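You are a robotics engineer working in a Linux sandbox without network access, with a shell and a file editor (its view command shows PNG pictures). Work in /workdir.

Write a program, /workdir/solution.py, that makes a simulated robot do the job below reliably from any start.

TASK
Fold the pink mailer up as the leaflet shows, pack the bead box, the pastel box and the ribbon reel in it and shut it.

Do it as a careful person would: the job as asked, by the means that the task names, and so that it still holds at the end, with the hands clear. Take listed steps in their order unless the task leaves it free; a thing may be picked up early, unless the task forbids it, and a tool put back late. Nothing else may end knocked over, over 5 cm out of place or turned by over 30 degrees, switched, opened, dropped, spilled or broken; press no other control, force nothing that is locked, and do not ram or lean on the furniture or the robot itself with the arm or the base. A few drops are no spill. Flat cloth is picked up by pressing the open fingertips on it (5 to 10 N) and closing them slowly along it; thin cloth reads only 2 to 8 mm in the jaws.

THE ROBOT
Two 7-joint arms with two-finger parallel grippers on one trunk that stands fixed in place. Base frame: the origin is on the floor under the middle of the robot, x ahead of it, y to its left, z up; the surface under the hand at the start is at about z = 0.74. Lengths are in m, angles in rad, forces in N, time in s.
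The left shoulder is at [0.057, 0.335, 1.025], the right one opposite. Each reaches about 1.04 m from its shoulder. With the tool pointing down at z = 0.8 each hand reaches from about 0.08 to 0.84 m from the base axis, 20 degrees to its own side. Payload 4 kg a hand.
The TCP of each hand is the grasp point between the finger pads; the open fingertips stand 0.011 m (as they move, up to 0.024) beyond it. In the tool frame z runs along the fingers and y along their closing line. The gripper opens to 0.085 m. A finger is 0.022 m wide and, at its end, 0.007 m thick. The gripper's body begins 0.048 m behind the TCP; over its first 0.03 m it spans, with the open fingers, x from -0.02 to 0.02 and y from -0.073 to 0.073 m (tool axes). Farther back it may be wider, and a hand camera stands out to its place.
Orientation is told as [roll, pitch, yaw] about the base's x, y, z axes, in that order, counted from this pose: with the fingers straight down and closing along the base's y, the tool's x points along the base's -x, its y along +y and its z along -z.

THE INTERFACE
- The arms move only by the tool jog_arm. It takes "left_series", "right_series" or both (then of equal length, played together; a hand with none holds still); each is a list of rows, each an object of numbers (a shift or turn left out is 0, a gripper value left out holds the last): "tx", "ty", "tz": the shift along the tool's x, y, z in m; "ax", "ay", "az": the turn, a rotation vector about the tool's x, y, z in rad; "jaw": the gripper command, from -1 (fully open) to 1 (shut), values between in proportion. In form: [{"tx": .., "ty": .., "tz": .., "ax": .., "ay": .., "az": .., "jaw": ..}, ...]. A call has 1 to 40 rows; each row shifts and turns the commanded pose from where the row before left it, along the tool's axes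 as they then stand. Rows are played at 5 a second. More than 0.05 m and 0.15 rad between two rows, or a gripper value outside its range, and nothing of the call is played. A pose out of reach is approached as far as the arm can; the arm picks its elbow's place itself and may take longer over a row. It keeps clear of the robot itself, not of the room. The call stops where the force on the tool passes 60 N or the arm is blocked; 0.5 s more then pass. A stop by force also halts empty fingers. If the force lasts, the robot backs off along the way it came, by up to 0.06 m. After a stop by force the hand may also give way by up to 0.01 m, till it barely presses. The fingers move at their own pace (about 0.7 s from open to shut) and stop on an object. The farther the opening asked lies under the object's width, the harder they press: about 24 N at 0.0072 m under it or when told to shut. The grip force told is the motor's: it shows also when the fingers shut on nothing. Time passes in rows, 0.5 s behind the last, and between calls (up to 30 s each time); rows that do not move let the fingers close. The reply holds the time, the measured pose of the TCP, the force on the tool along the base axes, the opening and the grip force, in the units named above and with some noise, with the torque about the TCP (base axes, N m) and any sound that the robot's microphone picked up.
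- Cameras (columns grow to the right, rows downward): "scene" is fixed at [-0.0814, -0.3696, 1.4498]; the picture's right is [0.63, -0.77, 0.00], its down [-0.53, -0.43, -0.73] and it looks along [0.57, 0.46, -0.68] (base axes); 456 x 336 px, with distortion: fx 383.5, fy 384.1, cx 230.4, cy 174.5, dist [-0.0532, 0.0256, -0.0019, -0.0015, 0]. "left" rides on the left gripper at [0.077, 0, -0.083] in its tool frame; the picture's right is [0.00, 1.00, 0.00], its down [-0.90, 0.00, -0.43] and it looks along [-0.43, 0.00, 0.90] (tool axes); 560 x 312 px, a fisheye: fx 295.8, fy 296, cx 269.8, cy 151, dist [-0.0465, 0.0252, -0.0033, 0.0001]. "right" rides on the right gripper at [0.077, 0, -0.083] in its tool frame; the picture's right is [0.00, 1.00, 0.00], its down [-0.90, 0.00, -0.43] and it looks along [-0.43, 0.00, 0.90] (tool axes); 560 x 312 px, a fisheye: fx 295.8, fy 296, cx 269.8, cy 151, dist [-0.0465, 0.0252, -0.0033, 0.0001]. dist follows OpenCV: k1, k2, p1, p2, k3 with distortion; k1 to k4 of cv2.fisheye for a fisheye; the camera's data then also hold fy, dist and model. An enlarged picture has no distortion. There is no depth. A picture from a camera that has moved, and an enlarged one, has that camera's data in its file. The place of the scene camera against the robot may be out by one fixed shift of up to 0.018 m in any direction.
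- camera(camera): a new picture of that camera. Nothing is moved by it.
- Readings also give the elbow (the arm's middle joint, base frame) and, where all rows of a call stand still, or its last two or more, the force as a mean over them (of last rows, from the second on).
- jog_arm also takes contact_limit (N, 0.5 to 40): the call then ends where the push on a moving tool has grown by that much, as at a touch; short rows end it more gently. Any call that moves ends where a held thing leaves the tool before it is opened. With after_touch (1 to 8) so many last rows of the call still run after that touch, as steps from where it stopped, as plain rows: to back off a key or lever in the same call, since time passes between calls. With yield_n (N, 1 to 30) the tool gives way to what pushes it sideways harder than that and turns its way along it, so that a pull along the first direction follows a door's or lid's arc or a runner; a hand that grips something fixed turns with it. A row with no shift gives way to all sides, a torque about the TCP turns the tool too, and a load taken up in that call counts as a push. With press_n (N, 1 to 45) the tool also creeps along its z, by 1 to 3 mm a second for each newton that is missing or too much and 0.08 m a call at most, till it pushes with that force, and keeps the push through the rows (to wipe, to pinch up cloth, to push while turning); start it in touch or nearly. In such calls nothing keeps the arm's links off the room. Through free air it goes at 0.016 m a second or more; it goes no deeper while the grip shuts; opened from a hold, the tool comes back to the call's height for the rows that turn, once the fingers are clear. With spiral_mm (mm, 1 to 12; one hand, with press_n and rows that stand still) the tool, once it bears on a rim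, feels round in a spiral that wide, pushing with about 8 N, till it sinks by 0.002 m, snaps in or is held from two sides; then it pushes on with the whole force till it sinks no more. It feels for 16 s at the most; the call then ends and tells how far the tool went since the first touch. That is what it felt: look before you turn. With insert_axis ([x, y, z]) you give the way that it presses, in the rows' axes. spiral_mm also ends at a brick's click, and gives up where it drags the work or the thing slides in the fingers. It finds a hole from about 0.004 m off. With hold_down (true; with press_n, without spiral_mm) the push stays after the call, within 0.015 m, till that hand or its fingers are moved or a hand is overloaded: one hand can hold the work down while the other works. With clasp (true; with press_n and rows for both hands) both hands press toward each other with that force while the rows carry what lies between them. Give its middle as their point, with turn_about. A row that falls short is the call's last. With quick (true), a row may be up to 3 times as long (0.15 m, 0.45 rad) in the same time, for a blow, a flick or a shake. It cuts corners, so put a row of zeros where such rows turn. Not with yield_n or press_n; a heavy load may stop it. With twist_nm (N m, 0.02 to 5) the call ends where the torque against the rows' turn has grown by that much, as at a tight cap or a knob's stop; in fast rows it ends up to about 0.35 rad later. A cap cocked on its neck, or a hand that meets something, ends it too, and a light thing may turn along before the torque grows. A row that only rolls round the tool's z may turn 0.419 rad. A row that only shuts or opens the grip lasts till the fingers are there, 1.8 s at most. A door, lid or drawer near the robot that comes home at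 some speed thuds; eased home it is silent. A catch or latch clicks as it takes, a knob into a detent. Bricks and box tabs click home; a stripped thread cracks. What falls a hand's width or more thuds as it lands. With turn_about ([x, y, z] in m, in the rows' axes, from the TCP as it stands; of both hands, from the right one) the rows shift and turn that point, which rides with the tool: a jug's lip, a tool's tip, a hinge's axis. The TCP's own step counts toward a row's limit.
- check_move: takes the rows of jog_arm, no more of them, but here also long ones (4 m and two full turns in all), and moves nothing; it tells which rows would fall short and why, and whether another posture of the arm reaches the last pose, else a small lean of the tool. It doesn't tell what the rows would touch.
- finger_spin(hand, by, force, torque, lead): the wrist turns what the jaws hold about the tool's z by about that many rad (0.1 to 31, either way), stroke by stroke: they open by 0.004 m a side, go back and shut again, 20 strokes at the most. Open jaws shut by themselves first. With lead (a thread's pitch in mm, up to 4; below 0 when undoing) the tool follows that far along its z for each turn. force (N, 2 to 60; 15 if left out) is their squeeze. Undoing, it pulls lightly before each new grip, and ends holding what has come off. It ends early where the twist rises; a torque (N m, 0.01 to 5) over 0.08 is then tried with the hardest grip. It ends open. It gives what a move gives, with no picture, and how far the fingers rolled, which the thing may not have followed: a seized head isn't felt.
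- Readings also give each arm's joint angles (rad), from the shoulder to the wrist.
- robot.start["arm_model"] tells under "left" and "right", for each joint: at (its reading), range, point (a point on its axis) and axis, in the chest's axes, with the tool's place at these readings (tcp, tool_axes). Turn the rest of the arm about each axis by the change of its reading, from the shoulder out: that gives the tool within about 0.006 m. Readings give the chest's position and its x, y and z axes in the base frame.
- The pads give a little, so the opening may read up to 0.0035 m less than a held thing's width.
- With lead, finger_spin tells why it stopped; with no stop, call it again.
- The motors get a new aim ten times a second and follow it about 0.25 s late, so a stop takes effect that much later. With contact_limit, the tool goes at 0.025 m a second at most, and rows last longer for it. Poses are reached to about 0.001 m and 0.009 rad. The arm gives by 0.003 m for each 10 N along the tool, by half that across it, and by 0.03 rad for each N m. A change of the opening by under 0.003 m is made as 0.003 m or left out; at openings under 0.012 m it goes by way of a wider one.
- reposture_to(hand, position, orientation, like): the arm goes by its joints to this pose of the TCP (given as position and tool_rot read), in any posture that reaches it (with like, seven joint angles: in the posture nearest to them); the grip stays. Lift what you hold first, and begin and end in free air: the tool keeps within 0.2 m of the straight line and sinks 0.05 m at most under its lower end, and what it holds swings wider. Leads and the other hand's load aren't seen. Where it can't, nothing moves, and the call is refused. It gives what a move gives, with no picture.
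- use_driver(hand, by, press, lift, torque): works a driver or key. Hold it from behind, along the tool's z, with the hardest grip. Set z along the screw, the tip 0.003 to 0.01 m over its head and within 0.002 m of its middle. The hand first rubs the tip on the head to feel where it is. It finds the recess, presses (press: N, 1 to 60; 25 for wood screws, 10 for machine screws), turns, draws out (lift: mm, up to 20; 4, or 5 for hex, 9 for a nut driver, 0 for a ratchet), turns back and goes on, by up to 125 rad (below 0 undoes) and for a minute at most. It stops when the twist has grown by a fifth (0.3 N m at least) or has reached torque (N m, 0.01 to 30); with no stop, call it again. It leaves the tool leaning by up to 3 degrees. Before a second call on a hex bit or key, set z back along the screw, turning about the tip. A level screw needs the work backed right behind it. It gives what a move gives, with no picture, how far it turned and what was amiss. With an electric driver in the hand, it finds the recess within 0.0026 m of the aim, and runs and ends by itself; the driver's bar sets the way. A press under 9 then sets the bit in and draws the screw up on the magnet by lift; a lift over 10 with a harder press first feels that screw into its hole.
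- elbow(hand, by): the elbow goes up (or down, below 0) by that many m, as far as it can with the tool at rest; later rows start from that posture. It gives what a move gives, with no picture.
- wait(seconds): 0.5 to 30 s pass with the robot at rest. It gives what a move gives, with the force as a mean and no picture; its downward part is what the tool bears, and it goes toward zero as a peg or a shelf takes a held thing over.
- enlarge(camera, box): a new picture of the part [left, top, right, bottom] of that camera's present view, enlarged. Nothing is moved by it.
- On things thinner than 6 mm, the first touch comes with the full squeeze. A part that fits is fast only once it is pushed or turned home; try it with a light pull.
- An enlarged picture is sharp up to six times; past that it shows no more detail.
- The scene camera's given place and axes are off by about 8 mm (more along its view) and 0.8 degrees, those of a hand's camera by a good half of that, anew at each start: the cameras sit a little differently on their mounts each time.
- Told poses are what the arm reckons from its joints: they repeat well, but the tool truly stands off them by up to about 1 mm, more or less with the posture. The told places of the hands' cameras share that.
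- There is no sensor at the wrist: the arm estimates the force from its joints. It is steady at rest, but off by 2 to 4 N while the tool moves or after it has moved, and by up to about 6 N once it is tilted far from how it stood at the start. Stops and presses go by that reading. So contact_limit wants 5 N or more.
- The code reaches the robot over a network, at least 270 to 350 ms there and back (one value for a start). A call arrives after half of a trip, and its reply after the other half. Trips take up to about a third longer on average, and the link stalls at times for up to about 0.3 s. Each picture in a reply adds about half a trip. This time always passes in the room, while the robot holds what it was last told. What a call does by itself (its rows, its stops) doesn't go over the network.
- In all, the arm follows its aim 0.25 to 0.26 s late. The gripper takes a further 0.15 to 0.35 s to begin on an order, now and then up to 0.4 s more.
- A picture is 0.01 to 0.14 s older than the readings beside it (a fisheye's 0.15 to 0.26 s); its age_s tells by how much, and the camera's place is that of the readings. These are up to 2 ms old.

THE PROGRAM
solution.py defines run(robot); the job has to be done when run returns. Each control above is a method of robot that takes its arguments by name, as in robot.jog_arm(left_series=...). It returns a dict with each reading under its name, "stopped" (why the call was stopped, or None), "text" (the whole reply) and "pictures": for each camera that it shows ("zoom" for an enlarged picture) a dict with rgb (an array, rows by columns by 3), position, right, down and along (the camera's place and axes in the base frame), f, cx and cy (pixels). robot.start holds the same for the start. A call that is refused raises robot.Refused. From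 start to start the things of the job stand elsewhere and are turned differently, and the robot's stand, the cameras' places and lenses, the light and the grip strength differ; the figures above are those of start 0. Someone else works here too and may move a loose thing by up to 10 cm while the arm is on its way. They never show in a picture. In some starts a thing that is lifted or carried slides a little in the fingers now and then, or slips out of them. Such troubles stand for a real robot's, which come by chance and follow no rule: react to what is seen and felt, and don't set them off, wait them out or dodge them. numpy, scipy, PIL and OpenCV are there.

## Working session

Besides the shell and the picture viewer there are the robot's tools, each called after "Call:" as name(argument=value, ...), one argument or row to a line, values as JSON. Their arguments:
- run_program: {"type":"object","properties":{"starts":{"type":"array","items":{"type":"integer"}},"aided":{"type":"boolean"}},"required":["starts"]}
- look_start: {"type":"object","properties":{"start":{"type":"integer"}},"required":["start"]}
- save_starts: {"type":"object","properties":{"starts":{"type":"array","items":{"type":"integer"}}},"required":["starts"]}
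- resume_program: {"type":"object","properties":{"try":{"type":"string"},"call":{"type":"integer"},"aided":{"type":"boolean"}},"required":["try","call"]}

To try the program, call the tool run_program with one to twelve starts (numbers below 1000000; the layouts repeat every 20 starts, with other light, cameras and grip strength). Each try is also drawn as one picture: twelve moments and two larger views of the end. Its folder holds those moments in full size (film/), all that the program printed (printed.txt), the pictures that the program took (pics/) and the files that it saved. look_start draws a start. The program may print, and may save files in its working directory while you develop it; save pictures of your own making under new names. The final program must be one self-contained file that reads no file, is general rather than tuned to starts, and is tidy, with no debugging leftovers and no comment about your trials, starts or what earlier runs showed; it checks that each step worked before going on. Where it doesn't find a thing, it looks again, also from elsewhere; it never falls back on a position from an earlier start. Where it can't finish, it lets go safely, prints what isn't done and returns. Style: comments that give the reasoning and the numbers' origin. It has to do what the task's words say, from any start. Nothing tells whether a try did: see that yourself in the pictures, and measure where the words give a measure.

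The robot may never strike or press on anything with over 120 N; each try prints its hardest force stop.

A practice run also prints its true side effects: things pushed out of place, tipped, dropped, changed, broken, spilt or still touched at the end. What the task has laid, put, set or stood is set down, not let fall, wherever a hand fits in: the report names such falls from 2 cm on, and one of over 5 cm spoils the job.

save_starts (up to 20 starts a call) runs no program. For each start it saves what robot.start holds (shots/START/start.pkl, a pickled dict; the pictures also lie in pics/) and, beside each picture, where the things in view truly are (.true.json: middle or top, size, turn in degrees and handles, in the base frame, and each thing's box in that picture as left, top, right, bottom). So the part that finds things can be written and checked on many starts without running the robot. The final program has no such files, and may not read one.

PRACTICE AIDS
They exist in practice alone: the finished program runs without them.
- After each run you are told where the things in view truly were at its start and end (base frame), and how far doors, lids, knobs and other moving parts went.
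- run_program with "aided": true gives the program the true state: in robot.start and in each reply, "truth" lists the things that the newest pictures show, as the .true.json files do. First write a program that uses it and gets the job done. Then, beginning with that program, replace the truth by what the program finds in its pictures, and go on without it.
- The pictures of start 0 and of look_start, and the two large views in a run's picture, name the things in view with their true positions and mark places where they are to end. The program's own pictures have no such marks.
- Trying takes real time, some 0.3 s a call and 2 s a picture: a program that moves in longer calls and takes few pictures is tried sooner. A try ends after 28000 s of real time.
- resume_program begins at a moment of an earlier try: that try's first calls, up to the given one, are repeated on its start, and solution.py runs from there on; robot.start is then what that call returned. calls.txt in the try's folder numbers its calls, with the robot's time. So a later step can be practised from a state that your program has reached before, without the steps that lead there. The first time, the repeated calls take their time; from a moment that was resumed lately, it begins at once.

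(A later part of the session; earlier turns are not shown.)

```bash
cd /workdir; cat src/a_base.py
```

```text
"""Folds the pink mailer, packs the bead box, the pastel box and the ribbon reel, and shuts it.

The order is the leaflet's: front and back wall, the four ears, the two rolled side walls, and,
once the goods are in, the tuck flap, the wings and the lid.

Card springs back: a crease that is bent to some angle and held there for a few seconds comes to
rest at about 0.6 of it. So each flap is bent far past where it belongs, and then stays there by
itself. One hand can thus do all the bending while the other holds the mailer.

After each step a hand's camera looks down, a model of the mailer's panels is fitted to the
picture, and the step is done over unless the fit shows that it has worked.
"""
import contextlib
import copy
import re

import numpy as np
import cv2
from scipy import ndimage, optimize
from scipy.spatial import cKDTree
from scipy.spatial.transform import Rotation

# All lengths in this file are mm and all angles degrees; metres and radians appear only in Arms.
HANDS = ("left", "right")
SIDE = {"left": 1, "right": -1}
OTHER = {"left": "right", "right": "left"}
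FINGERS_DOWN = np.diag([-1.0, 1.0, -1.0])
SHOULDER = np.array([57.0, 335.0, 1025.0])


class Trouble(Exception):
    """What is seen or felt shows that a step has not worked."""


def vec(*parts):
    return np.array(parts, float)


def sin(a):
    return np.sin(np.radians(a))


def cos(a):
    return np.cos(np.radians(a))


def wrap(a):
    return (a + 180) % 360 - 180


def turned(axis, angle):
    return Rotation.from_rotvec(np.asarray(axis, float) * angle, degrees=True).as_matrix()


def yawed(angle):
    return turned((0, 0, 1), angle)


# ---------------------------------------------------------------------------------------------
# Hand poses
#
# A pose is [x, y, z, yaw, lean_x, lean_y, gap]: the point midway between the fingertips' ends,
# the turn about the fingers, how far the wrist is tipped toward +x and +y, and the opening.
# Yaw is not wrapped, so that going from pose to pose winds the wrist the way it can go.
# At yaw 0 the jaws close along y and the camera is on the robot's side.
# ---------------------------------------------------------------------------------------------

def pose(x, y, z, yaw=0, lean=(0, 0), gap=0):
    return vec(x, y, z, yaw, lean[0], lean[1], gap)


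def axes(p):
    """The tool's axes, as columns."""
    return turned((-p[5], p[4], 0), 1) @ yawed(p[3]) @ FINGERS_DOWN


def attitude(tool_axes, near_yaw):
    """Yaw and lean of given tool axes."""
    up = -tool_axes[:, 2]
    lean = up[:2] / max(np.hypot(*up[:2]), 1e-9) * np.degrees(np.arctan2(np.hypot(*up[:2]), up[2]))
    flat = turned((-lean[1], lean[0], 0), -1) @ tool_axes @ FINGERS_DOWN
    return vec(near_yaw + wrap(np.degrees(np.arctan2(flat[1, 0], flat[0, 0])) - near_yaw), *lean)


def tip_length(gap):
    """The fingers swing on 57 mm links: their ends lie 23.6 mm beyond the TCP when shut, 11 open."""
    return np.sqrt(57.15 ** 2 - (max(gap, 0) / 2 - 6.3) ** 2) - 33.2


def shifted(p, x=0, y=0, z=0, gap=None):
    q = p + vec(x, y, z, 0, 0, 0, 0)
    if gap is not None:
        q[6] = gap
    return q


def withdrawn(p, by, gap=None):
    """The pose drawn back along the fingers."""
    return shifted(p, *(-by * axes(p)[:, 2]), gap=gap)


def swung(p, about, axis, angle):
    """The pose turned about a line."""
    turn = turned(axis, angle)
    return vec(*(about + turn @ (p[:3] - about)), *attitude(turn @ axes(p), p[3]), p[6])


def mirrored(p, side):
    """Steps are written for the left side (side 1) and mirrored for the right (-1)."""
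    return p * vec(1, side, 1, side, 1, side, 1)


def with_point(local, at, yaw=0, lean=(0, 0), gap=0):
    """The pose that puts a point of the fingers (tool axes, from between their ends) at a place."""
    p = pose(*at, yaw, lean, gap)
    return shifted(p, *(-axes(p) @ np.asarray(local, float)))


# The shut fingers' end is 22 x 14 mm; 5.5 mm behind it their backs make it 25 mm thick.
TIP_CORNERS = np.array([(x, s * y, z) for x in (-11, 11) for s in (-1, 1) for y, z in ((7, 0), (12.5, -5.5))])


def touching(point, normal, yaw=0, lean=(0, 0)):
    """The pose in which the shut fingertips just touch a face (normal pointing out) over a point."""
    p = pose(*point, yaw, lean)
    return shifted(p, *(normal * np.max(-TIP_CORNERS @ axes(p).T @ normal)))


def hand_balls(p):
    """Middles and radii of balls that together cover fingers, links, body, camera and wrist.

    The sizes are the gripper's given ones and, farther back, those that the scene camera shows.
    """
    jaw = p[6] / 2 + 6
    balls = np.array([(x, s * y, -back, radius) for s in (-1, 1) for x, y, back, radius in (
        (0, jaw, 8, 12), (0, jaw, 28, 12), (0, jaw + 12, 55, 20), (0, 52, 82, 22), (0, 0, 125, 42),
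        (75, 0, 120, 26), (-38, 0, 125, 24), (45, 25, 175, 36), (0, 0, 178, 47), (0, 0, 230, 47))])
    return balls[:, :3] @ axes(p).T + p[:3], balls[:, 3]


def wrist_span(p, side):
    """The wrist lies 333 mm up the hand. It can be 245 to 735 mm from its shoulder."""
    return np.linalg.norm(withdrawn(p, 333)[:3] - SHOULDER * (1, side, 1))


def ramp(t, knots, values):
    """Piecewise linear blend of values (numbers or tuples) given at the knots."""
    values = np.asarray(values, float)
    if values.ndim == 1:
        return float(np.interp(t, knots, values))
    return np.array([np.interp(t, knots, column) for column in values.T])


class Arms:
    """Plays poses (base frame) on the robot and keeps its latest readings.

    Rows are steps from the commanded pose, which is kept in aim; the measured one is in at.
    For a hand that holds something, holding gives the gap under which that thing must be gone.
    """

    def __init__(self, robot):
        self.robot = robot
        self.aim = {h: pose(0, 0, 0) for h in HANDS}
        self.at, self.force, self.joints, self.holding = {}, {}, {}, {}
        self.heard = ""
        self.read(robot.start)
        self.aim = {h: self.at[h].copy() for h in HANDS}

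    def read(self, reply):
        self.heard += reply.get("heard", "")
        for h in HANDS:
            if h + "_position" in reply:
                tool = Rotation.from_euler("xyz", reply[h + "_tool_rot"]).as_matrix() @ FINGERS_DOWN
                gap = 1000 * reply[h + "_finger_gap"]
                tips = 1000 * np.array(reply[h + "_position"]) + tool[:, 2] * tip_length(gap)
                self.at[h] = vec(*tips, *attitude(tool, self.aim[h][3]), gap)
                self.force[h], self.joints[h] = np.array(reply[h + "_force"]), reply[h + "_joint angles"]
        return reply

    @staticmethod
    def tcp(p):
        tool = axes(p)
        return p[:3] - tool[:, 2] * tip_length(p[6]), tool

    def row(self, a, b):
        """The row of jog_arm that leads from one pose to another."""
        (p, tool), (q, then) = self.tcp(a), self.tcp(b)
        values = [*(tool.T @ (q - p) / 1000), *Rotation.from_matrix(tool.T @ then).as_rotvec(),
                  np.clip(1 - b[6] / 42.5, -1, 1)]
        return {k: float(v) for k, v in zip(("tx", "ty", "tz", "ax", "ay", "az", "jaw"), values)}

    def pieces(self, a, b, step, turn):
        """How many rows lead from a to b. A pure roll may turn 0.419 rad a row instead of 0.15."""
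        d = b - a
        if np.abs(d[[0, 1, 2, 4, 5, 6]]).max() < 1e-6:
            return max(1, int(np.ceil(abs(d[3]) / (2.7 * turn))))
        for n in range(1, 400):
            rows = [self.row(a + d * t, a + d * (t + 1 / n)) for t in (0, 0.5 - 0.5 / n, 1 - 1 / n)]
            longest = 1000 * max(np.linalg.norm([r["tx"], r["ty"], r["tz"]]) for r in rows)
            widest = np.degrees(max(np.linalg.norm([r["ax"], r["ay"], r["az"]]) for r in rows))
            if abs(d[3]) / n < 20 and longest <= step and widest <= turn:
                break
        return n

    def play(self, ways, step=40, turn=7.5, **options):
        """Moves hands through lists of poses, in step with each other. Returns why it stopped, if so.

        A row covers at most step mm and turn degrees, which sets the speed. A pose that is
        repeated gives the fingers 0.2 s more to open or shut.
        """
        length = max(len(w) for w in ways.values())
        ways = {h: [self.aim[h]] + list(w) + [w[-1]] * (length - len(w)) for h, w in ways.items()}
        paths = {h: [w[0]] for h, w in ways.items()}
        for i in range(length):
            n = max(self.pieces(w[i], w[i + 1], step, turn) for w in ways.values())
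            for h, w in ways.items():
                paths[h] += [w[i] + (w[i + 1] - w[i]) * (k + 1) / n for k in range(n)]
        paths = {h: p[1:] for h, p in paths.items()}
        while any(paths.values()):
            rows = {h + "_series": [self.row(a, b) for a, b in zip([self.aim[h]] + p, p[:40])] for h, p in paths.items()}
            reply = self.robot.jog_arm(**rows, **options)
            stopped, done = reply["stopped"], 40
            # Card that slides along a closing finger passes for a lost grip: the move just goes on.
            if stopped and "left the tool" in stopped:
                stopped, done = None, int(re.search(r"row (\d+)", stopped).group(1))
            for h, path in paths.items():
                self.aim[h] = path[:done][-1].copy()
            self.read(reply)
            for h in paths:
                if reply["stopped"] or "press_n" in options:
                    self.settle(h, 1)
                paths[h] = paths[h][done:]
            self.check_grips()
            if stopped:
                return stopped
        return None

    def check_grips(self):
        for hand, least in list(self.holding.items()):
            if self.at[hand][6] < least:
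                del self.holding[hand]
                raise Trouble("the %s hand has lost its hold" % hand)

    def settle(self, hand, share):
        """Takes the reached pose for the commanded one, which the robot resets at stops and limits."""
        self.aim[hand][:6] += share * (self.at[hand] - self.aim[hand])[:6]

    def travel(self, ways, step=40):
        """A move that ends in free air, where the reached pose shows the true command.

        Poses are reached to about 1 mm; a larger miss means that the arm was held at a limit.
        """
        for _ in range(3):
            stopped = self.play(ways, step)
            off = {h: np.linalg.norm(self.at[h][:3] - w[-1][:3]) for h, w in ways.items()}
            for h in ways:
                self.settle(h, 1 if off[h] > 2 else 0.4)
            if stopped:
                raise Trouble("a move was stopped: " + stopped)
            ways = {h: w[-1:] for h, w in ways.items() if off[h] > 2.5}
            if not ways:
                return
        raise Trouble("a pose is out of reach")

    def straighten(self, hand, p):
        """Goes to a pose in the usual elbow-up posture, with the wrist wound as the yaw says, if it can."""
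        position, tool = self.tcp(shifted(p, gap=self.at[hand][6]))
        # These are about the joint angles of a hand that points down over its half of the table.
        like = [-0.5, 0.5, -0.85, 1.5, 0.35, 1.25, float(2.7 - np.radians(SIDE[hand] * p[3]))]
        with contextlib.suppress(self.robot.Refused):
            reply = self.robot.reposture_to(
                hand=hand, position=[float(c) / 1000 for c in position], like=like,
                orientation=[float(c) for c in Rotation.from_matrix(tool @ FINGERS_DOWN).as_euler("xyz")])
            self.aim[hand][:6] = p[:6]
            self.read(reply)
            self.settle(hand, 0.4)

    def flipped(self, hand):
        """Whether the wrist of a hand that points down is bent the unusual way.

        That can happen wherever it passes straight, and leaves the last joint half a turn from
        where the moves count on it.
        """
        return self.joints[hand][5] < 0

    def feel(self, hand, target, limit=6):
        """Moves toward a pose until something is touched; tells whether that happened.

        The force reading wanders by up to 4 N in motion, hence a limit of 6 N or more.
        """
        return bool(self.play({hand: [target]}, step=4, contact_limit=limit))

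    def press(self, hand, newtons):
        """Presses straight down and keeps doing so while the other hand works."""
        down = [float(c) for c in axes(self.aim[hand]).T @ vec(0, 0, -1)]
        self.play({hand: [self.aim[hand].copy()] * 3}, press_n=newtons, hold_down=True, insert_axis=down)

    def wait(self, seconds):
        self.read(self.robot.wait(seconds=seconds))

    def picture(self, camera):
        return self.read(self.robot.camera(camera=camera))["pictures"][camera]


# ---------------------------------------------------------------------------------------------
# The mailer
#
# Its frame lies on the table under the middle of the floor panel, x toward the lid, y to the
# left. The outline was measured on overhead pictures of the flat blank. The card is 3 mm thick
# and hinges in its middle plane.
# ---------------------------------------------------------------------------------------------

CARD = 3.0
# Where in the flat blank each panel's crease lies, and where the blank ends.
WALL_X, LID_X, TUCK_X, END_X = 58.8, 122.0, 236.1, 291.0
EAR_Y, WING_Y, OUTER_Y, TOP_Y, INNER_Y, FLAP_Y = 90.0, 82.0, 93.3, 156.3, 163.1, 222.5
# The height of the folded walls over the table.
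RIM = 66.0


def panel_table():
    """name: (parent, a point of the hinge, its axis, outline in the flat blank)"""
    def both(half):
        return half + [(x, -y) for x, y in half[::-1]]

    def across(half, side):
        return [(x, y * side) for x, y in half + [(-x, y) for x, y in half[::-1]]]

    notch = [(-LID_X + 10 * cos(a), 10 * sin(a)) for a in (90, 60, 30, 0)]
    corner = [(END_X - 22 + 22 * cos(a), 55 + 22 * sin(a)) for a in (90, 67.5, 45, 22.5, 0)]
    ear = [(120.5, 90), (118.5, 119), (104, 144), (66, 144), (62, 140), (61.5, 90)]
    wing = [(124, 82), (131, 103), (148, 121), (172, 135), (209, 135), (228, 82)]
    inner = [(56, INNER_Y), (53, FLAP_Y), (42, FLAP_Y), (41, 226), (21, 226), (20, FLAP_Y)]
    table = {
        "floor": (None, (0, 0), (0, 1, 0), both([(-WALL_X, OUTER_Y), (WALL_X, OUTER_Y)])),
        "front": ("floor", (-WALL_X, 0), (0, 1, 0), both([(-WALL_X, EAR_Y), (-LID_X, EAR_Y)] + notch)),
        "back": ("floor", (WALL_X, 0), (0, -1, 0), both([(WALL_X, EAR_Y), (LID_X, EAR_Y)])),
        "lid": ("back", (LID_X, 0), (0, -1, 0), both([(LID_X, WING_Y), (TUCK_X, WING_Y)])),
        "tuck": ("lid", (TUCK_X, 0), (0, -1, 0), both([(TUCK_X, 77)] + corner)),
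    }
    for name, s in SIDE.items():
        axis = (s, 0, 0)
        table[name + " front ear"] = ("front", (0, s * EAR_Y), axis, [(-x, s * y) for x, y in ear])
        table[name + " back ear"] = ("back", (0, s * EAR_Y), axis, [(x, s * y) for x, y in ear])
        table[name + " wing"] = ("lid", (0, s * WING_Y), axis, [(x, s * y) for x, y in wing])
        table[name + " outer"] = ("floor", (0, s * OUTER_Y), axis, across([(60, OUTER_Y), (60, TOP_Y)], s))
        table[name + " top"] = (name + " outer", (0, s * TOP_Y), axis, across([(58, TOP_Y), (58, INNER_Y)], s))
        table[name + " inner"] = (name + " top", (0, s * INNER_Y), axis, across(inner, s))
    return table


PANELS = panel_table()


def panel_places(folds):
    """Turn and shift of each panel, from the flat blank to the mailer folded by these angles."""
    places = {}
    for name, (parent, point, axis, _) in PANELS.items():
        turn, shift = places[parent] if parent else (np.eye(3), np.zeros(3))
        hinge, fold = vec(*point, CARD / 2), turned(axis, folds.get(name, 0))
        places[name] = (turn @ fold, turn @ (hinge - fold @ hinge) + shift)
    return places


def outer_face(name, x, y, folds):
    """Where a point of the blank's underside is once folded, and the way that face then looks."""
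    turn, shift = panel_places(folds)[name]
    return turn @ vec(x, y, 0) + shift, -turn[:, 2]


class Mailer:
    """Where the mailer is taken to stand, and the angle of each crease (0 flat, 90 as in the shut box)."""

    def __init__(self, x, y, yaw, table):
        self.x, self.y, self.yaw, self.table = x, y, yaw, table
        self.folds = dict.fromkeys(PANELS, 0)

    def point(self, points):
        return np.asarray(points, float) @ yawed(self.yaw).T + (self.x, self.y, self.table)

    def base(self, p, side=1):
        """A pose in the mailer's frame as one in the base frame."""
        p = mirrored(p, side)
        return vec(*self.point(p[:3]), p[3] + self.yaw, *(yawed(self.yaw)[:2, :2] @ p[4:6]), p[6])

    def local(self, p, side=1):
        """A pose in the base frame as one in the mailer's frame."""
        back = yawed(-self.yaw)
        return mirrored(vec(*(back @ (p[:3] - (self.x, self.y, self.table))), p[3] - self.yaw,
                            *(back[:2, :2] @ p[4:6]), p[6]), side)
```

```bash
cd /workdir; awk 'NR>=150 && NR<=260' runs/057_start466/calls.txt | cut -c1-200; ls runs/057_start466/film
```

```text
150 382.2 s jog_arm
151 384.3 s jog_arm
152 385.5 s jog_arm
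153 388.1 s jog_arm
154 392.1 s jog_arm
155 392.4 s camera
156 399.5 s jog_arm
157 400.7 s jog_arm
158 402.4 s jog_arm
159 406.0 s jog_arm
160 408.8 s jog_arm
161 412.3 s jog_arm
162 414.3 s jog_arm
163 417.1 s jog_arm
164 418.6 s jog_arm
165 420.0 s jog_arm
166 421.5 s jog_arm
167 423.4 s jog_arm
168 425.4 s jog_arm
169 426.8 s jog_arm
170 428.7 s jog_arm
171 430.6 s jog_arm
172 432.5 s jog_arm
173 434.3 s jog_arm
174 436.1 s jog_arm
175 439.1 s jog_arm
176 442.2 s jog_arm
177 444.4 s jog_arm
178 445.6 s jog_arm
179 448.2 s jog_arm
180 449.5 s jog_arm
181 451.6 s jog_arm
182 452.9 s jog_arm
183 456.3 s jog_arm
184 456.7 s camera
185 461.1 s jog_arm
186 461.4 s camera
187 467.2 s jog_arm
188 468.2 s jog_arm
189 469.9 s jog_arm
190 472.7 s jog_arm
191 474.2 s jog_arm
192 475.7 s jog_arm
193 477.1 s jog_arm
194 480.7 s jog_arm
195 483.1 s jog_arm
196 486.9 s jog_arm
197 488.4 s jog_arm
198 489.8 s jog_arm
199 491.2 s jog_arm
200 493.1 s jog_arm
201 494.6 s jog_arm
202 496.0 s jog_arm
203 497.9 s jog_arm
204 499.9 s jog_arm
205 501.7 s jog_arm
206 503.5 s jog_arm
207 505.3 s jog_arm
208 508.6 s jog_arm
209 512.2 s jog_arm
210 514.2 s jog_arm
211 515.6 s jog_arm
212 518.2 s jog_arm
213 521.6 s jog_arm
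214 521.9 s camera
215 529.1 s jog_arm
216 530.2 s jog_arm
217 531.8 s jog_arm
218 534.8 s jog_arm
219 538.1 s jog_arm
220 540.1 s jog_arm
221 542.0 s jog_arm
222 543.4 s jog_arm
223 544.8 s jog_arm
224 546.2 s jog_arm
225 547.7 s jog_arm
226 549.1 s jog_arm
227 550.5 s jog_arm
228 552.4 s jog_arm
229 554.2 s jog_arm
230 556.0 s jog_arm
231 560.2 s jog_arm
232 564.5 s jog_arm
233 566.5 s jog_arm
234 568.3 s jog_arm
235 569.4 s jog_arm
236 570.4 s jog_arm
237 573.0 s jog_arm
238 576.4 s jog_arm
239 577.5 s jog_arm
240 577.8 s camera
241 583.2 s jog_arm
242 585.5 s jog_arm
243 585.8 s camera
244 586.3 s camera
245 589.9 s jog_arm
246 590.2 s camera
247 590.7 s camera
248 594.3 s jog_arm
249 594.6 s camera
250 595.1 s camera
251 600.5 s jog_arm
252 611.8 s jog_arm
253 612.1 s camera
254 618.6 s jog_arm
255 620.8 s jog_arm
256 621.2 s camera
257 621.6 s camera
258 625.2 s jog_arm
259 625.5 s camera
260 626.0 s camera
00_0s.png
01_63s.png
02_139s.png
03_226s.png
04_358s.png
05_549s.png
06_856s.png
07_1066s.png
08_1335s.png
09_1651s.png
10_2164s.png
11_2535s.png
```

```bash
cd /workdir; ls runs/057_start466/pics | grep png | head -60 | tr '\n' ' '; python3 - <<'E'
from PIL import Image, ImageDraw
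import glob
names=[n for n in sorted(glob.glob('runs/057_start466/pics/*.png'))]
import re
sel=[n for n in names if 150<=int(re.findall(r'(\d+)_',n.split('/')[-1])[0])<=253]
print(sel)
W,H=560,312
im=Image.new('RGB',(W*3,H*((len(sel)+2)//3)))
for i,n in enumerate(sel):
    p=Image.open(n).convert('RGB'); ImageDraw.Draw(p).text((4,4),n.split('/')[-1],fill=(255,255,0)); im.paste(p,((i%3)*W,(i//3)*H))
im.save('dev/t466.png')
E
```

```text
000_left.png 000_right.png 000_scene.png 005_left.png 006_right.png 009_left.png 010_right.png 012_left.png 013_right.png 019_right.png 029_right.png 053_right.png 093_right.png 1001_left.png 1002_right.png 1004_left.png 1005_right.png 1007_left.png 1008_right.png 1011_right.png 1014_left.png 1015_right.png 1017_left.png 1018_right.png 1020_left.png 1021_right.png 102_right.png 116_right.png 119_right.png 121_left.png 125_left.png 139_left.png 153_left.png 156_left.png 190_left.png 222_left.png 224_right.png 255_right.png 282_right.png 286_left.png 287_right.png 289_left.png 290_right.png 292_left.png 293_right.png 296_right.png 300_left.png 301_right.png 303_left.png 304_right.png 306_left.png 307_right.png 310_right.png 314_left.png 315_right.png 317_left.png 318_right.png 321_left.png 322_right.png 326_right.png ['runs/057_start466/pics/153_left.png', 'runs/057_start466/pics/156_left.png', 'runs/057_start466/pics/190_left.png', 'runs/057_start466/pics/222_left.png', 'runs/057_start466/pics/224_right.png']
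```

```bash
cd /workdir; cat > dev/tile.py <<'E'
import sys,glob,re
from PIL import Image, ImageDraw
run,a,b=sys.argv[1],int(sys.argv[2]),int(sys.argv[3])
num=lambda n:int(re.findall(r'(\d+)_',n.split('/')[-1])[0])
sel=sorted([n for n in glob.glob('runs/%s/pics/*.png'%run) if a<=num(n)<=b],key=num)
W,H=560,312
im=Image.new('RGB',(W*3,H*((len(sel)+2)//3)))
for i,n in enumerate(sel):
    p=Image.open(n).convert('RGB'); ImageDraw.Draw(p).text((4,4),n.split('/')[-1],fill=(255,255,0)); im.paste(p,((i%3)*W,(i//3)*H))
im.save('dev/tile.png'); print(len(sel))
E
python3 dev/tile.py 057_start466 190 296; grep -n camera runs/057_start466/calls.txt | head -32 | tr '\n' ';'
```

```text
12
4:4 19.7 s camera;5:5 20.2 s camera;7:7 24.2 s camera;8:8 24.7 s camera;10:10 28.6 s camera;11:11 29.0 s camera;14:14 40.5 s camera;22:22 63.4 s camera;39:39 108.3 s camera;71:71 180.4 s camera;78:78 198.8 s camera;90:90 234.8 s camera;92:92 241.0 s camera;94:94 247.3 s camera;97:97 255.4 s camera;110:110 276.9 s camera;122:122 313.4 s camera;124:124 320.0 s camera;155:155 392.4 s camera;184:184 456.7 s camera;186:186 461.4 s camera;214:214 521.9 s camera;240:240 577.8 s camera;243:243 585.8 s camera;244:244 586.3 s camera;246:246 590.2 s camera;247:247 590.7 s camera;249:249 594.6 s camera;250:250 595.1 s camera;253:253 612.1 s camera;256:256 621.2 s camera;257:257 621.6 s camera;
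```

View /workdir/dev/tile.png

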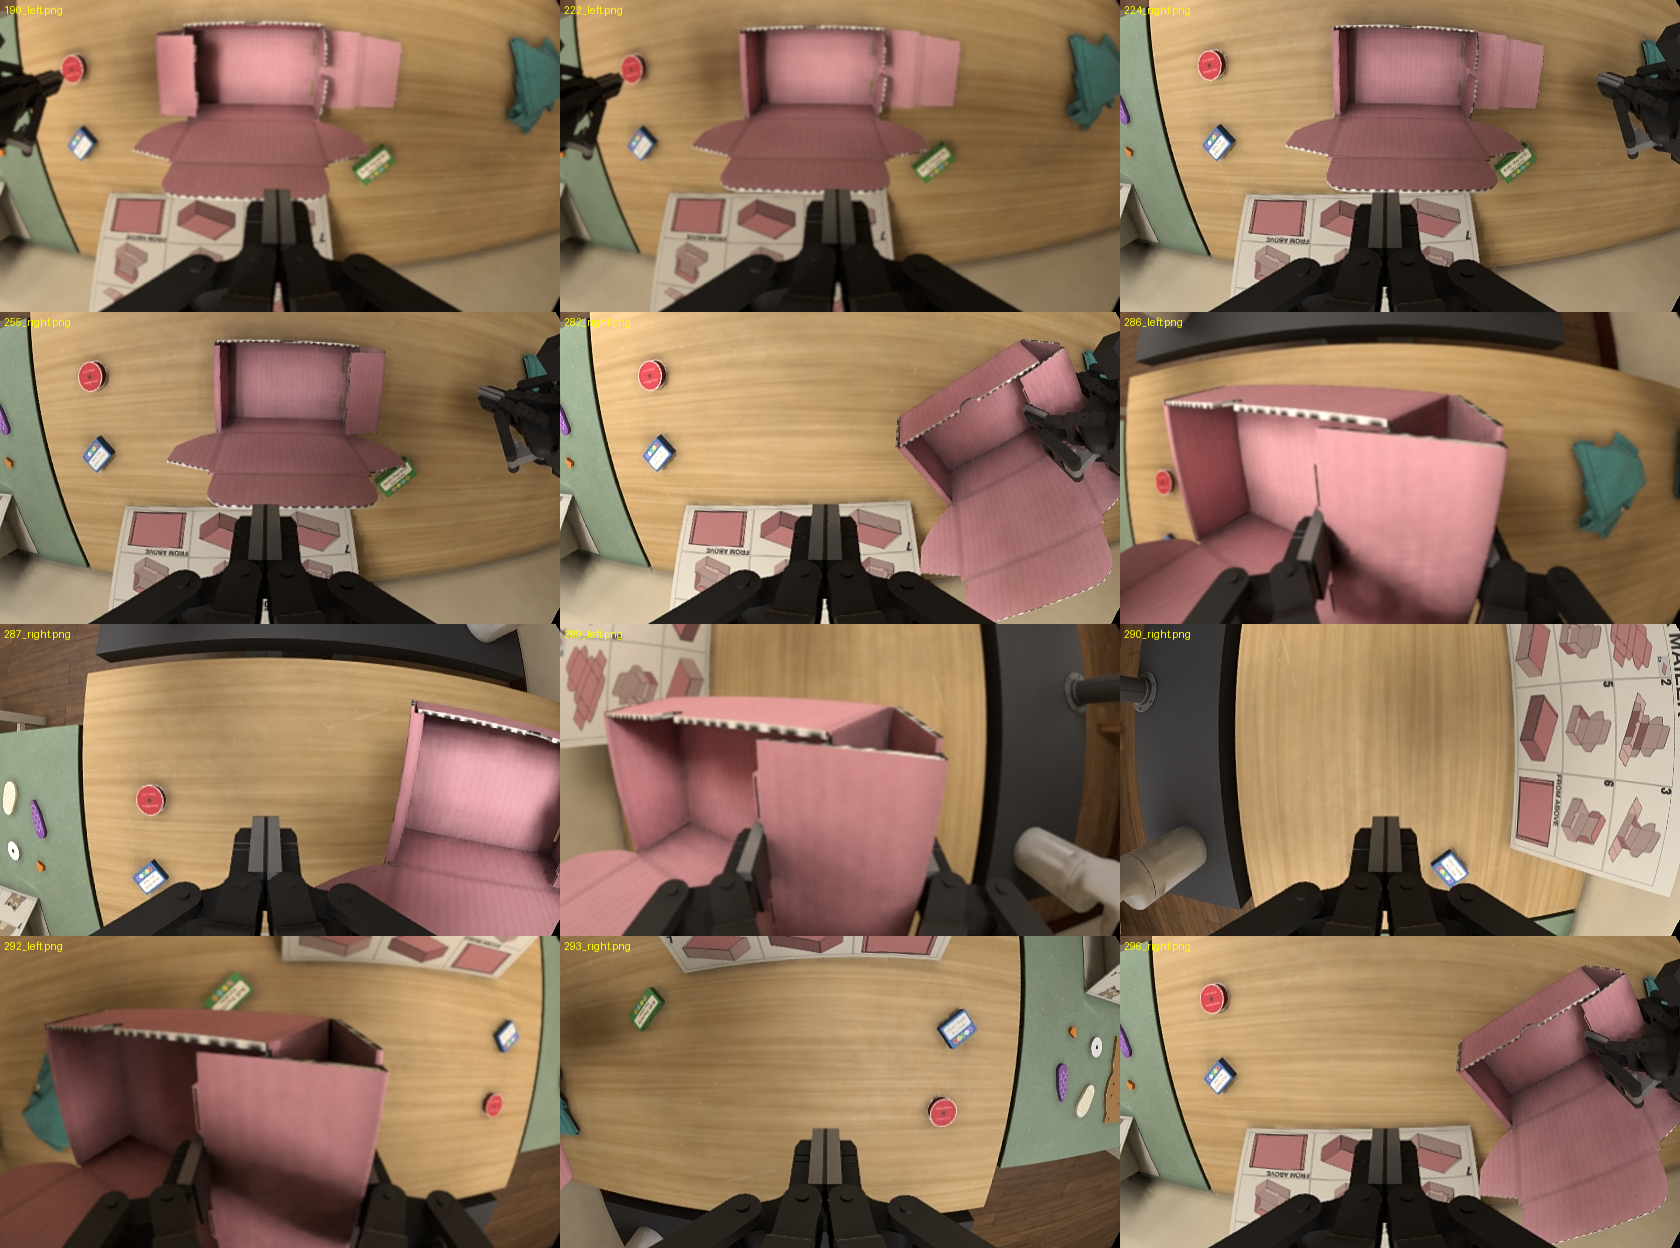

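```bash
cd /workdir; for r in runs/05[3467]_start*; do echo -n "$(basename $r): "; grep -c camera $r/calls.txt | tr '\n' ' '; tail -1 $r/calls.txt; done | paste - - ; grep -h "shut gap" runs/0{45,47,49,50,55}_*/notes.txt | awk '{print $NF}' | sort -n | uniq -c | tr '\n' ';'; echo; for r in runs/0{45,47,49,50,55}_*; do echo -n "$(basename $r):$(grep -c 'shut gap' $r/notes.txt) "; done; cat dev/mk.sh dev/m1.py dev/m7.py; cat dev/wrap.py
```

```text
053_start412: 75 427 944.8 s jog_arm	053_start413: 74 376 805.9 s jog_arm
053_start414: 76 394 881.7 s jog_arm	053_start415: 68 336 726.0 s jog_arm
053_start416: 75 420 893.4 s jog_arm	053_start417: 72 376 829.2 s jog_arm
053_start418: 81 413 905.8 s jog_arm	053_start419: 75 417 907.6 s jog_arm
053_start421: 76 433 908.5 s jog_arm	053_start422: 70 396 859.1 s jog_arm
053_start426: 52 349 814.9 s jog_arm	053_start429: 76 424 921.2 s jog_arm
054_start440: 73 436 938.3 s jog_arm	054_start441: 74 416 900.7 s jog_arm
054_start442: 72 363 796.3 s jog_arm	054_start443: 71 360 771.4 s jog_arm
054_start444: 74 349 736.9 s jog_arm	054_start445: 73 401 866.5 s jog_arm
054_start446: 74 406 861.1 s jog_arm	054_start447: 74 371 801.9 s jog_arm
054_start448: 70 334 712.9 s jog_arm	054_start449: 76 413 902.8 s jog_arm
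054_start450: 59 332 748.3 s jog_arm	054_start451: 68 336 727.3 s jog_arm
056_start452: 73 403 921.0 s jog_arm	056_start453: 72 371 804.4 s jog_arm
056_start454: 75 415 942.6 s jog_arm	056_start455: 68 342 765.1 s jog_arm
056_start456: 75 426 942.9 s jog_arm	056_start457: 73 407 882.2 s jog_arm
056_start458: 76 367 805.1 s jog_arm	056_start459: 72 395 832.6 s jog_arm
056_start460: 70 367 802.9 s jog_arm	056_start461: 75 419 904.9 s jog_arm
056_start462: 71 369 795.1 s jog_arm	056_start463: 71 406 887.9 s jog_arm
057_start464: 76 360 780.9 s jog_arm	057_start465: 77 421 937.7 s jog_arm
057_start466: 394 953 2535.2 s jog_arm	057_start467: 76 388 842.9 s jog_arm
057_start468: 75 370 812.1 s jog_arm	057_start469: 75 384 835.5 s jog_arm
057_start470: 70 360 796.1 s jog_arm	057_start471: 70 391 862.7 s jog_arm
057_start484: 71 343 758.0 s jog_arm	057_start487: 77 421 939.8 s jog_arm
057_start489: 73 368 798.5 s jog_arm	057_start490: 73 418 915.0 s jog_arm
      1 LIW77;      1 LIW78;      2 LIW80;      1 LWT69;     23 LWT70;      4 LWT71;      3 LWT72;      3 LWT73;      1 LWT74;      1 LWT75;      1 LWT77;      1 LWT78;      2 LWT84;      1 LWT85;      1 RIW73;      2 RIW77;      1 RIW78;      3 RIW80;      3 RWT69;     27 RWT70;     20 RWT71;      1 RWT72;      1 RWT73;      2 RWT75;      3 RWT80;      1 RWT81;      7 RWT82;      1 RWT83;      8 RWT84;     11 RWT85;
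045_start121:2 045_start200:3 045_start211:2 045_start216:4 045_start229:2 045_start237:2 045_start242:2 045_start244:2 045_start250:3 045_start252:2 045_start267:2 045_start284:4 047_start301:4 047_start303:2 047_start305:2 047_start306:4 047_start307:3 047_start308:2 047_start309:2 047_start313:4 047_start314:2 047_start315:2 047_start318:4 047_start319:2 049_start320:2 049_start322:2 049_start323:2 049_start324:2 049_start326:2 049_start329:2 049_start330:3 049_start331:2 049_start332:4 049_start335:3 049_start336:2 049_start337:2 050_start321:6 050_start325:2 050_start327:2 050_start328:2 050_start333:3 050_start334:4 050_start338:3 050_start339:2 050_start344:2 050_start349:2 050_start351:3 050_start356:2 055_start426:5 055_start445:4 055_start449:2 055_start450:2 #!/bin/bash
# mk.sh main.py : builds solution.py for a dev run
cd /workdir; cat src/[a-y]_*.py dev/wrap.py dev/$1 > solution.py; python3 -m py_compile solution.py
def run(robot): Dev(robot).do()
def restore(j, path):
    S = pickle.load(open(path, 'rb'))
    j.box = Mailer(0, 0, 0, 0); f = j.box.folds; vars(j.box).update(S['box']); j.box.folds = {**f, **j.box.folds}; j.clicks = S['clicks']; j.bench = Bench(**S['bench'])
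    for h in HANDS:
        vars(j.cameras[h]).update(S['cams'][h])
    j.arms.read(j.arms.robot.wait(seconds=0.5))
    for h in HANDS:
        j.arms.aim[h] = j.arms.at[h].copy(); j.arms.aim[h][6] = 0
    print(j.arms.aim)
    for g, (p, y, k) in zip(j.goods, S['goods']): g.place, g.yaw, g.packed = p, y, k
    j.flat, j.upright, j.side = S['flat'], S['upright'], S['side']
    j.chart = TableMap([], j.box.table)
def body(j):
    restore(j, '/workdir/dev/s406.pkl')
    for st in list(j.steps())[-6:-3]:
        print(st[0])
    for k, st in enumerate(j.steps()):
        if k >= 6: j.stage(*st)
    j.retire(*HANDS)
    print(open('notes.txt').read())
def run(robot): guarded(robot, body)


import os, pickle
np.set_printoptions(precision=1, suppress=True, linewidth=170)
START = int(os.getcwd().split('start')[-1].split('_')[0]) if 'start' in os.getcwd() else 0
VAR = START // 20
def ab(n): return ''.join(w[0] for w in n.split()).upper() if n != 'lid' else 'LID'


class Dev(Job):
    def __init__(self, robot):
        super().__init__(robot)
        self.truth = {}; self.n = -1; self.shown = {}; self.rec = []
        a = self.arms
        read = a.read
        def reading(reply):
            for t in reply.get('truth') or []:
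                self.truth[t['name']] = t
            if False and reply.get('stopped') and 'as was asked' not in reply['stopped'] and 'left the tool' not in reply['stopped']: print('   STOP', self.n + 1, reply['stopped'][:110])
            r = read(reply); self.n += 1; a.reply = reply
            with open('log.txt', 'a') as f:
                f.write(f"{self.n} t={reply.get('clock')} " + ' | '.join(f"{h[0].upper()} aim {a.aim[h]} off {a.at[h]-a.aim[h]} f {a.force[h]} q {np.round(reply.get(h+'_joint angles', 0), 1)}" for h in HANDS) + ' | ' + self.state() + '\n      ' + ' / '.join(l for l in reply.get('text', '').split('\n') if not any(l.startswith(k) for k in ('left_', 'right_', 'left joints', 'right joints', 'chest', 'clock', 'truth')))[:400] + '\n')
            for h, p in (reply.get('pictures') or {}).items():
                if self.n > 0 and p and self.box: pickle.dump((h, p, self.cameras[h].mount, self.cameras[h].cast, vars(self.box), self.truth), open(f'view{self.n:03d}.pkl', 'wb'))
            return r
        a.read = reading
        reading(robot.start)

    def state(self):
        m = self.truth.get('pink mailer')
        if not m: return ''
        return (f"M {m['centre'][0]*1000:.0f},{m['centre'][1]*1000:.0f},{m['centre'][2]*1000-741:.0f} y{wrap(m['yaw']+90):.0f} t{m['tilt']} | "
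              + ' '.join(f"{ab(n[12:])}{t['now']:.0f}" for n, t in sorted(self.truth.items()) if 'now' in t and 'mailer' in n and abs(t['now']) > 2.5 and (abs(t['now'] - 90) > 4.6 or n.endswith(('lid', 'flap', 'back wall')))))

    def note(self, tag, seen=None, good=None):
        a = self.arms; f = lambda h: ','.join(f'{v:.0f}' for v in a.force[h])
        extra = ''
        if seen: extra = ' || ' + ' '.join(f'{ab(n)}{v:.0f}' for n, v in seen.folds.items() if v not in (0, 90))
        if good and good.name in self.truth: t = self.truth[good.name]; extra = f" || true {np.array(t['centre'])*1e3} {t['yaw']}"
        with open('notes.txt', 'a') as o:
            o.write(f"#{self.n} {tag} t={a.reply.get('clock')} fL {f('left')} fR {f('right')} | {self.state()}{extra}\n")
        with open(f'state{self.n:03d}.pkl', 'wb') as o:
            if seen: pickle.dump(dict(box=vars(seen), clicks=self.clicks, aim=a.aim, side=self.side, bench=vars(self.bench), cams={h: vars(c) for h, c in self.cameras.items()},
                                 goods=[(g.place, g.yaw, g.packed) for g in self.goods], flat=getattr(self, 'flat', None), upright=getattr(self, 'upright', None)), o)
        if not seen: os.remove(f'state{self.n:03d}.pkl')


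def guarded(robot, body):
    j = Dev(robot)
    try:
        body(j)
    except Trouble as e:
        import traceback
        print('TROUBLE', e, [f'{t.name}:{t.lineno}' for t in traceback.extract_tb(e.__traceback__)][2:]); j.note('at trouble')
```

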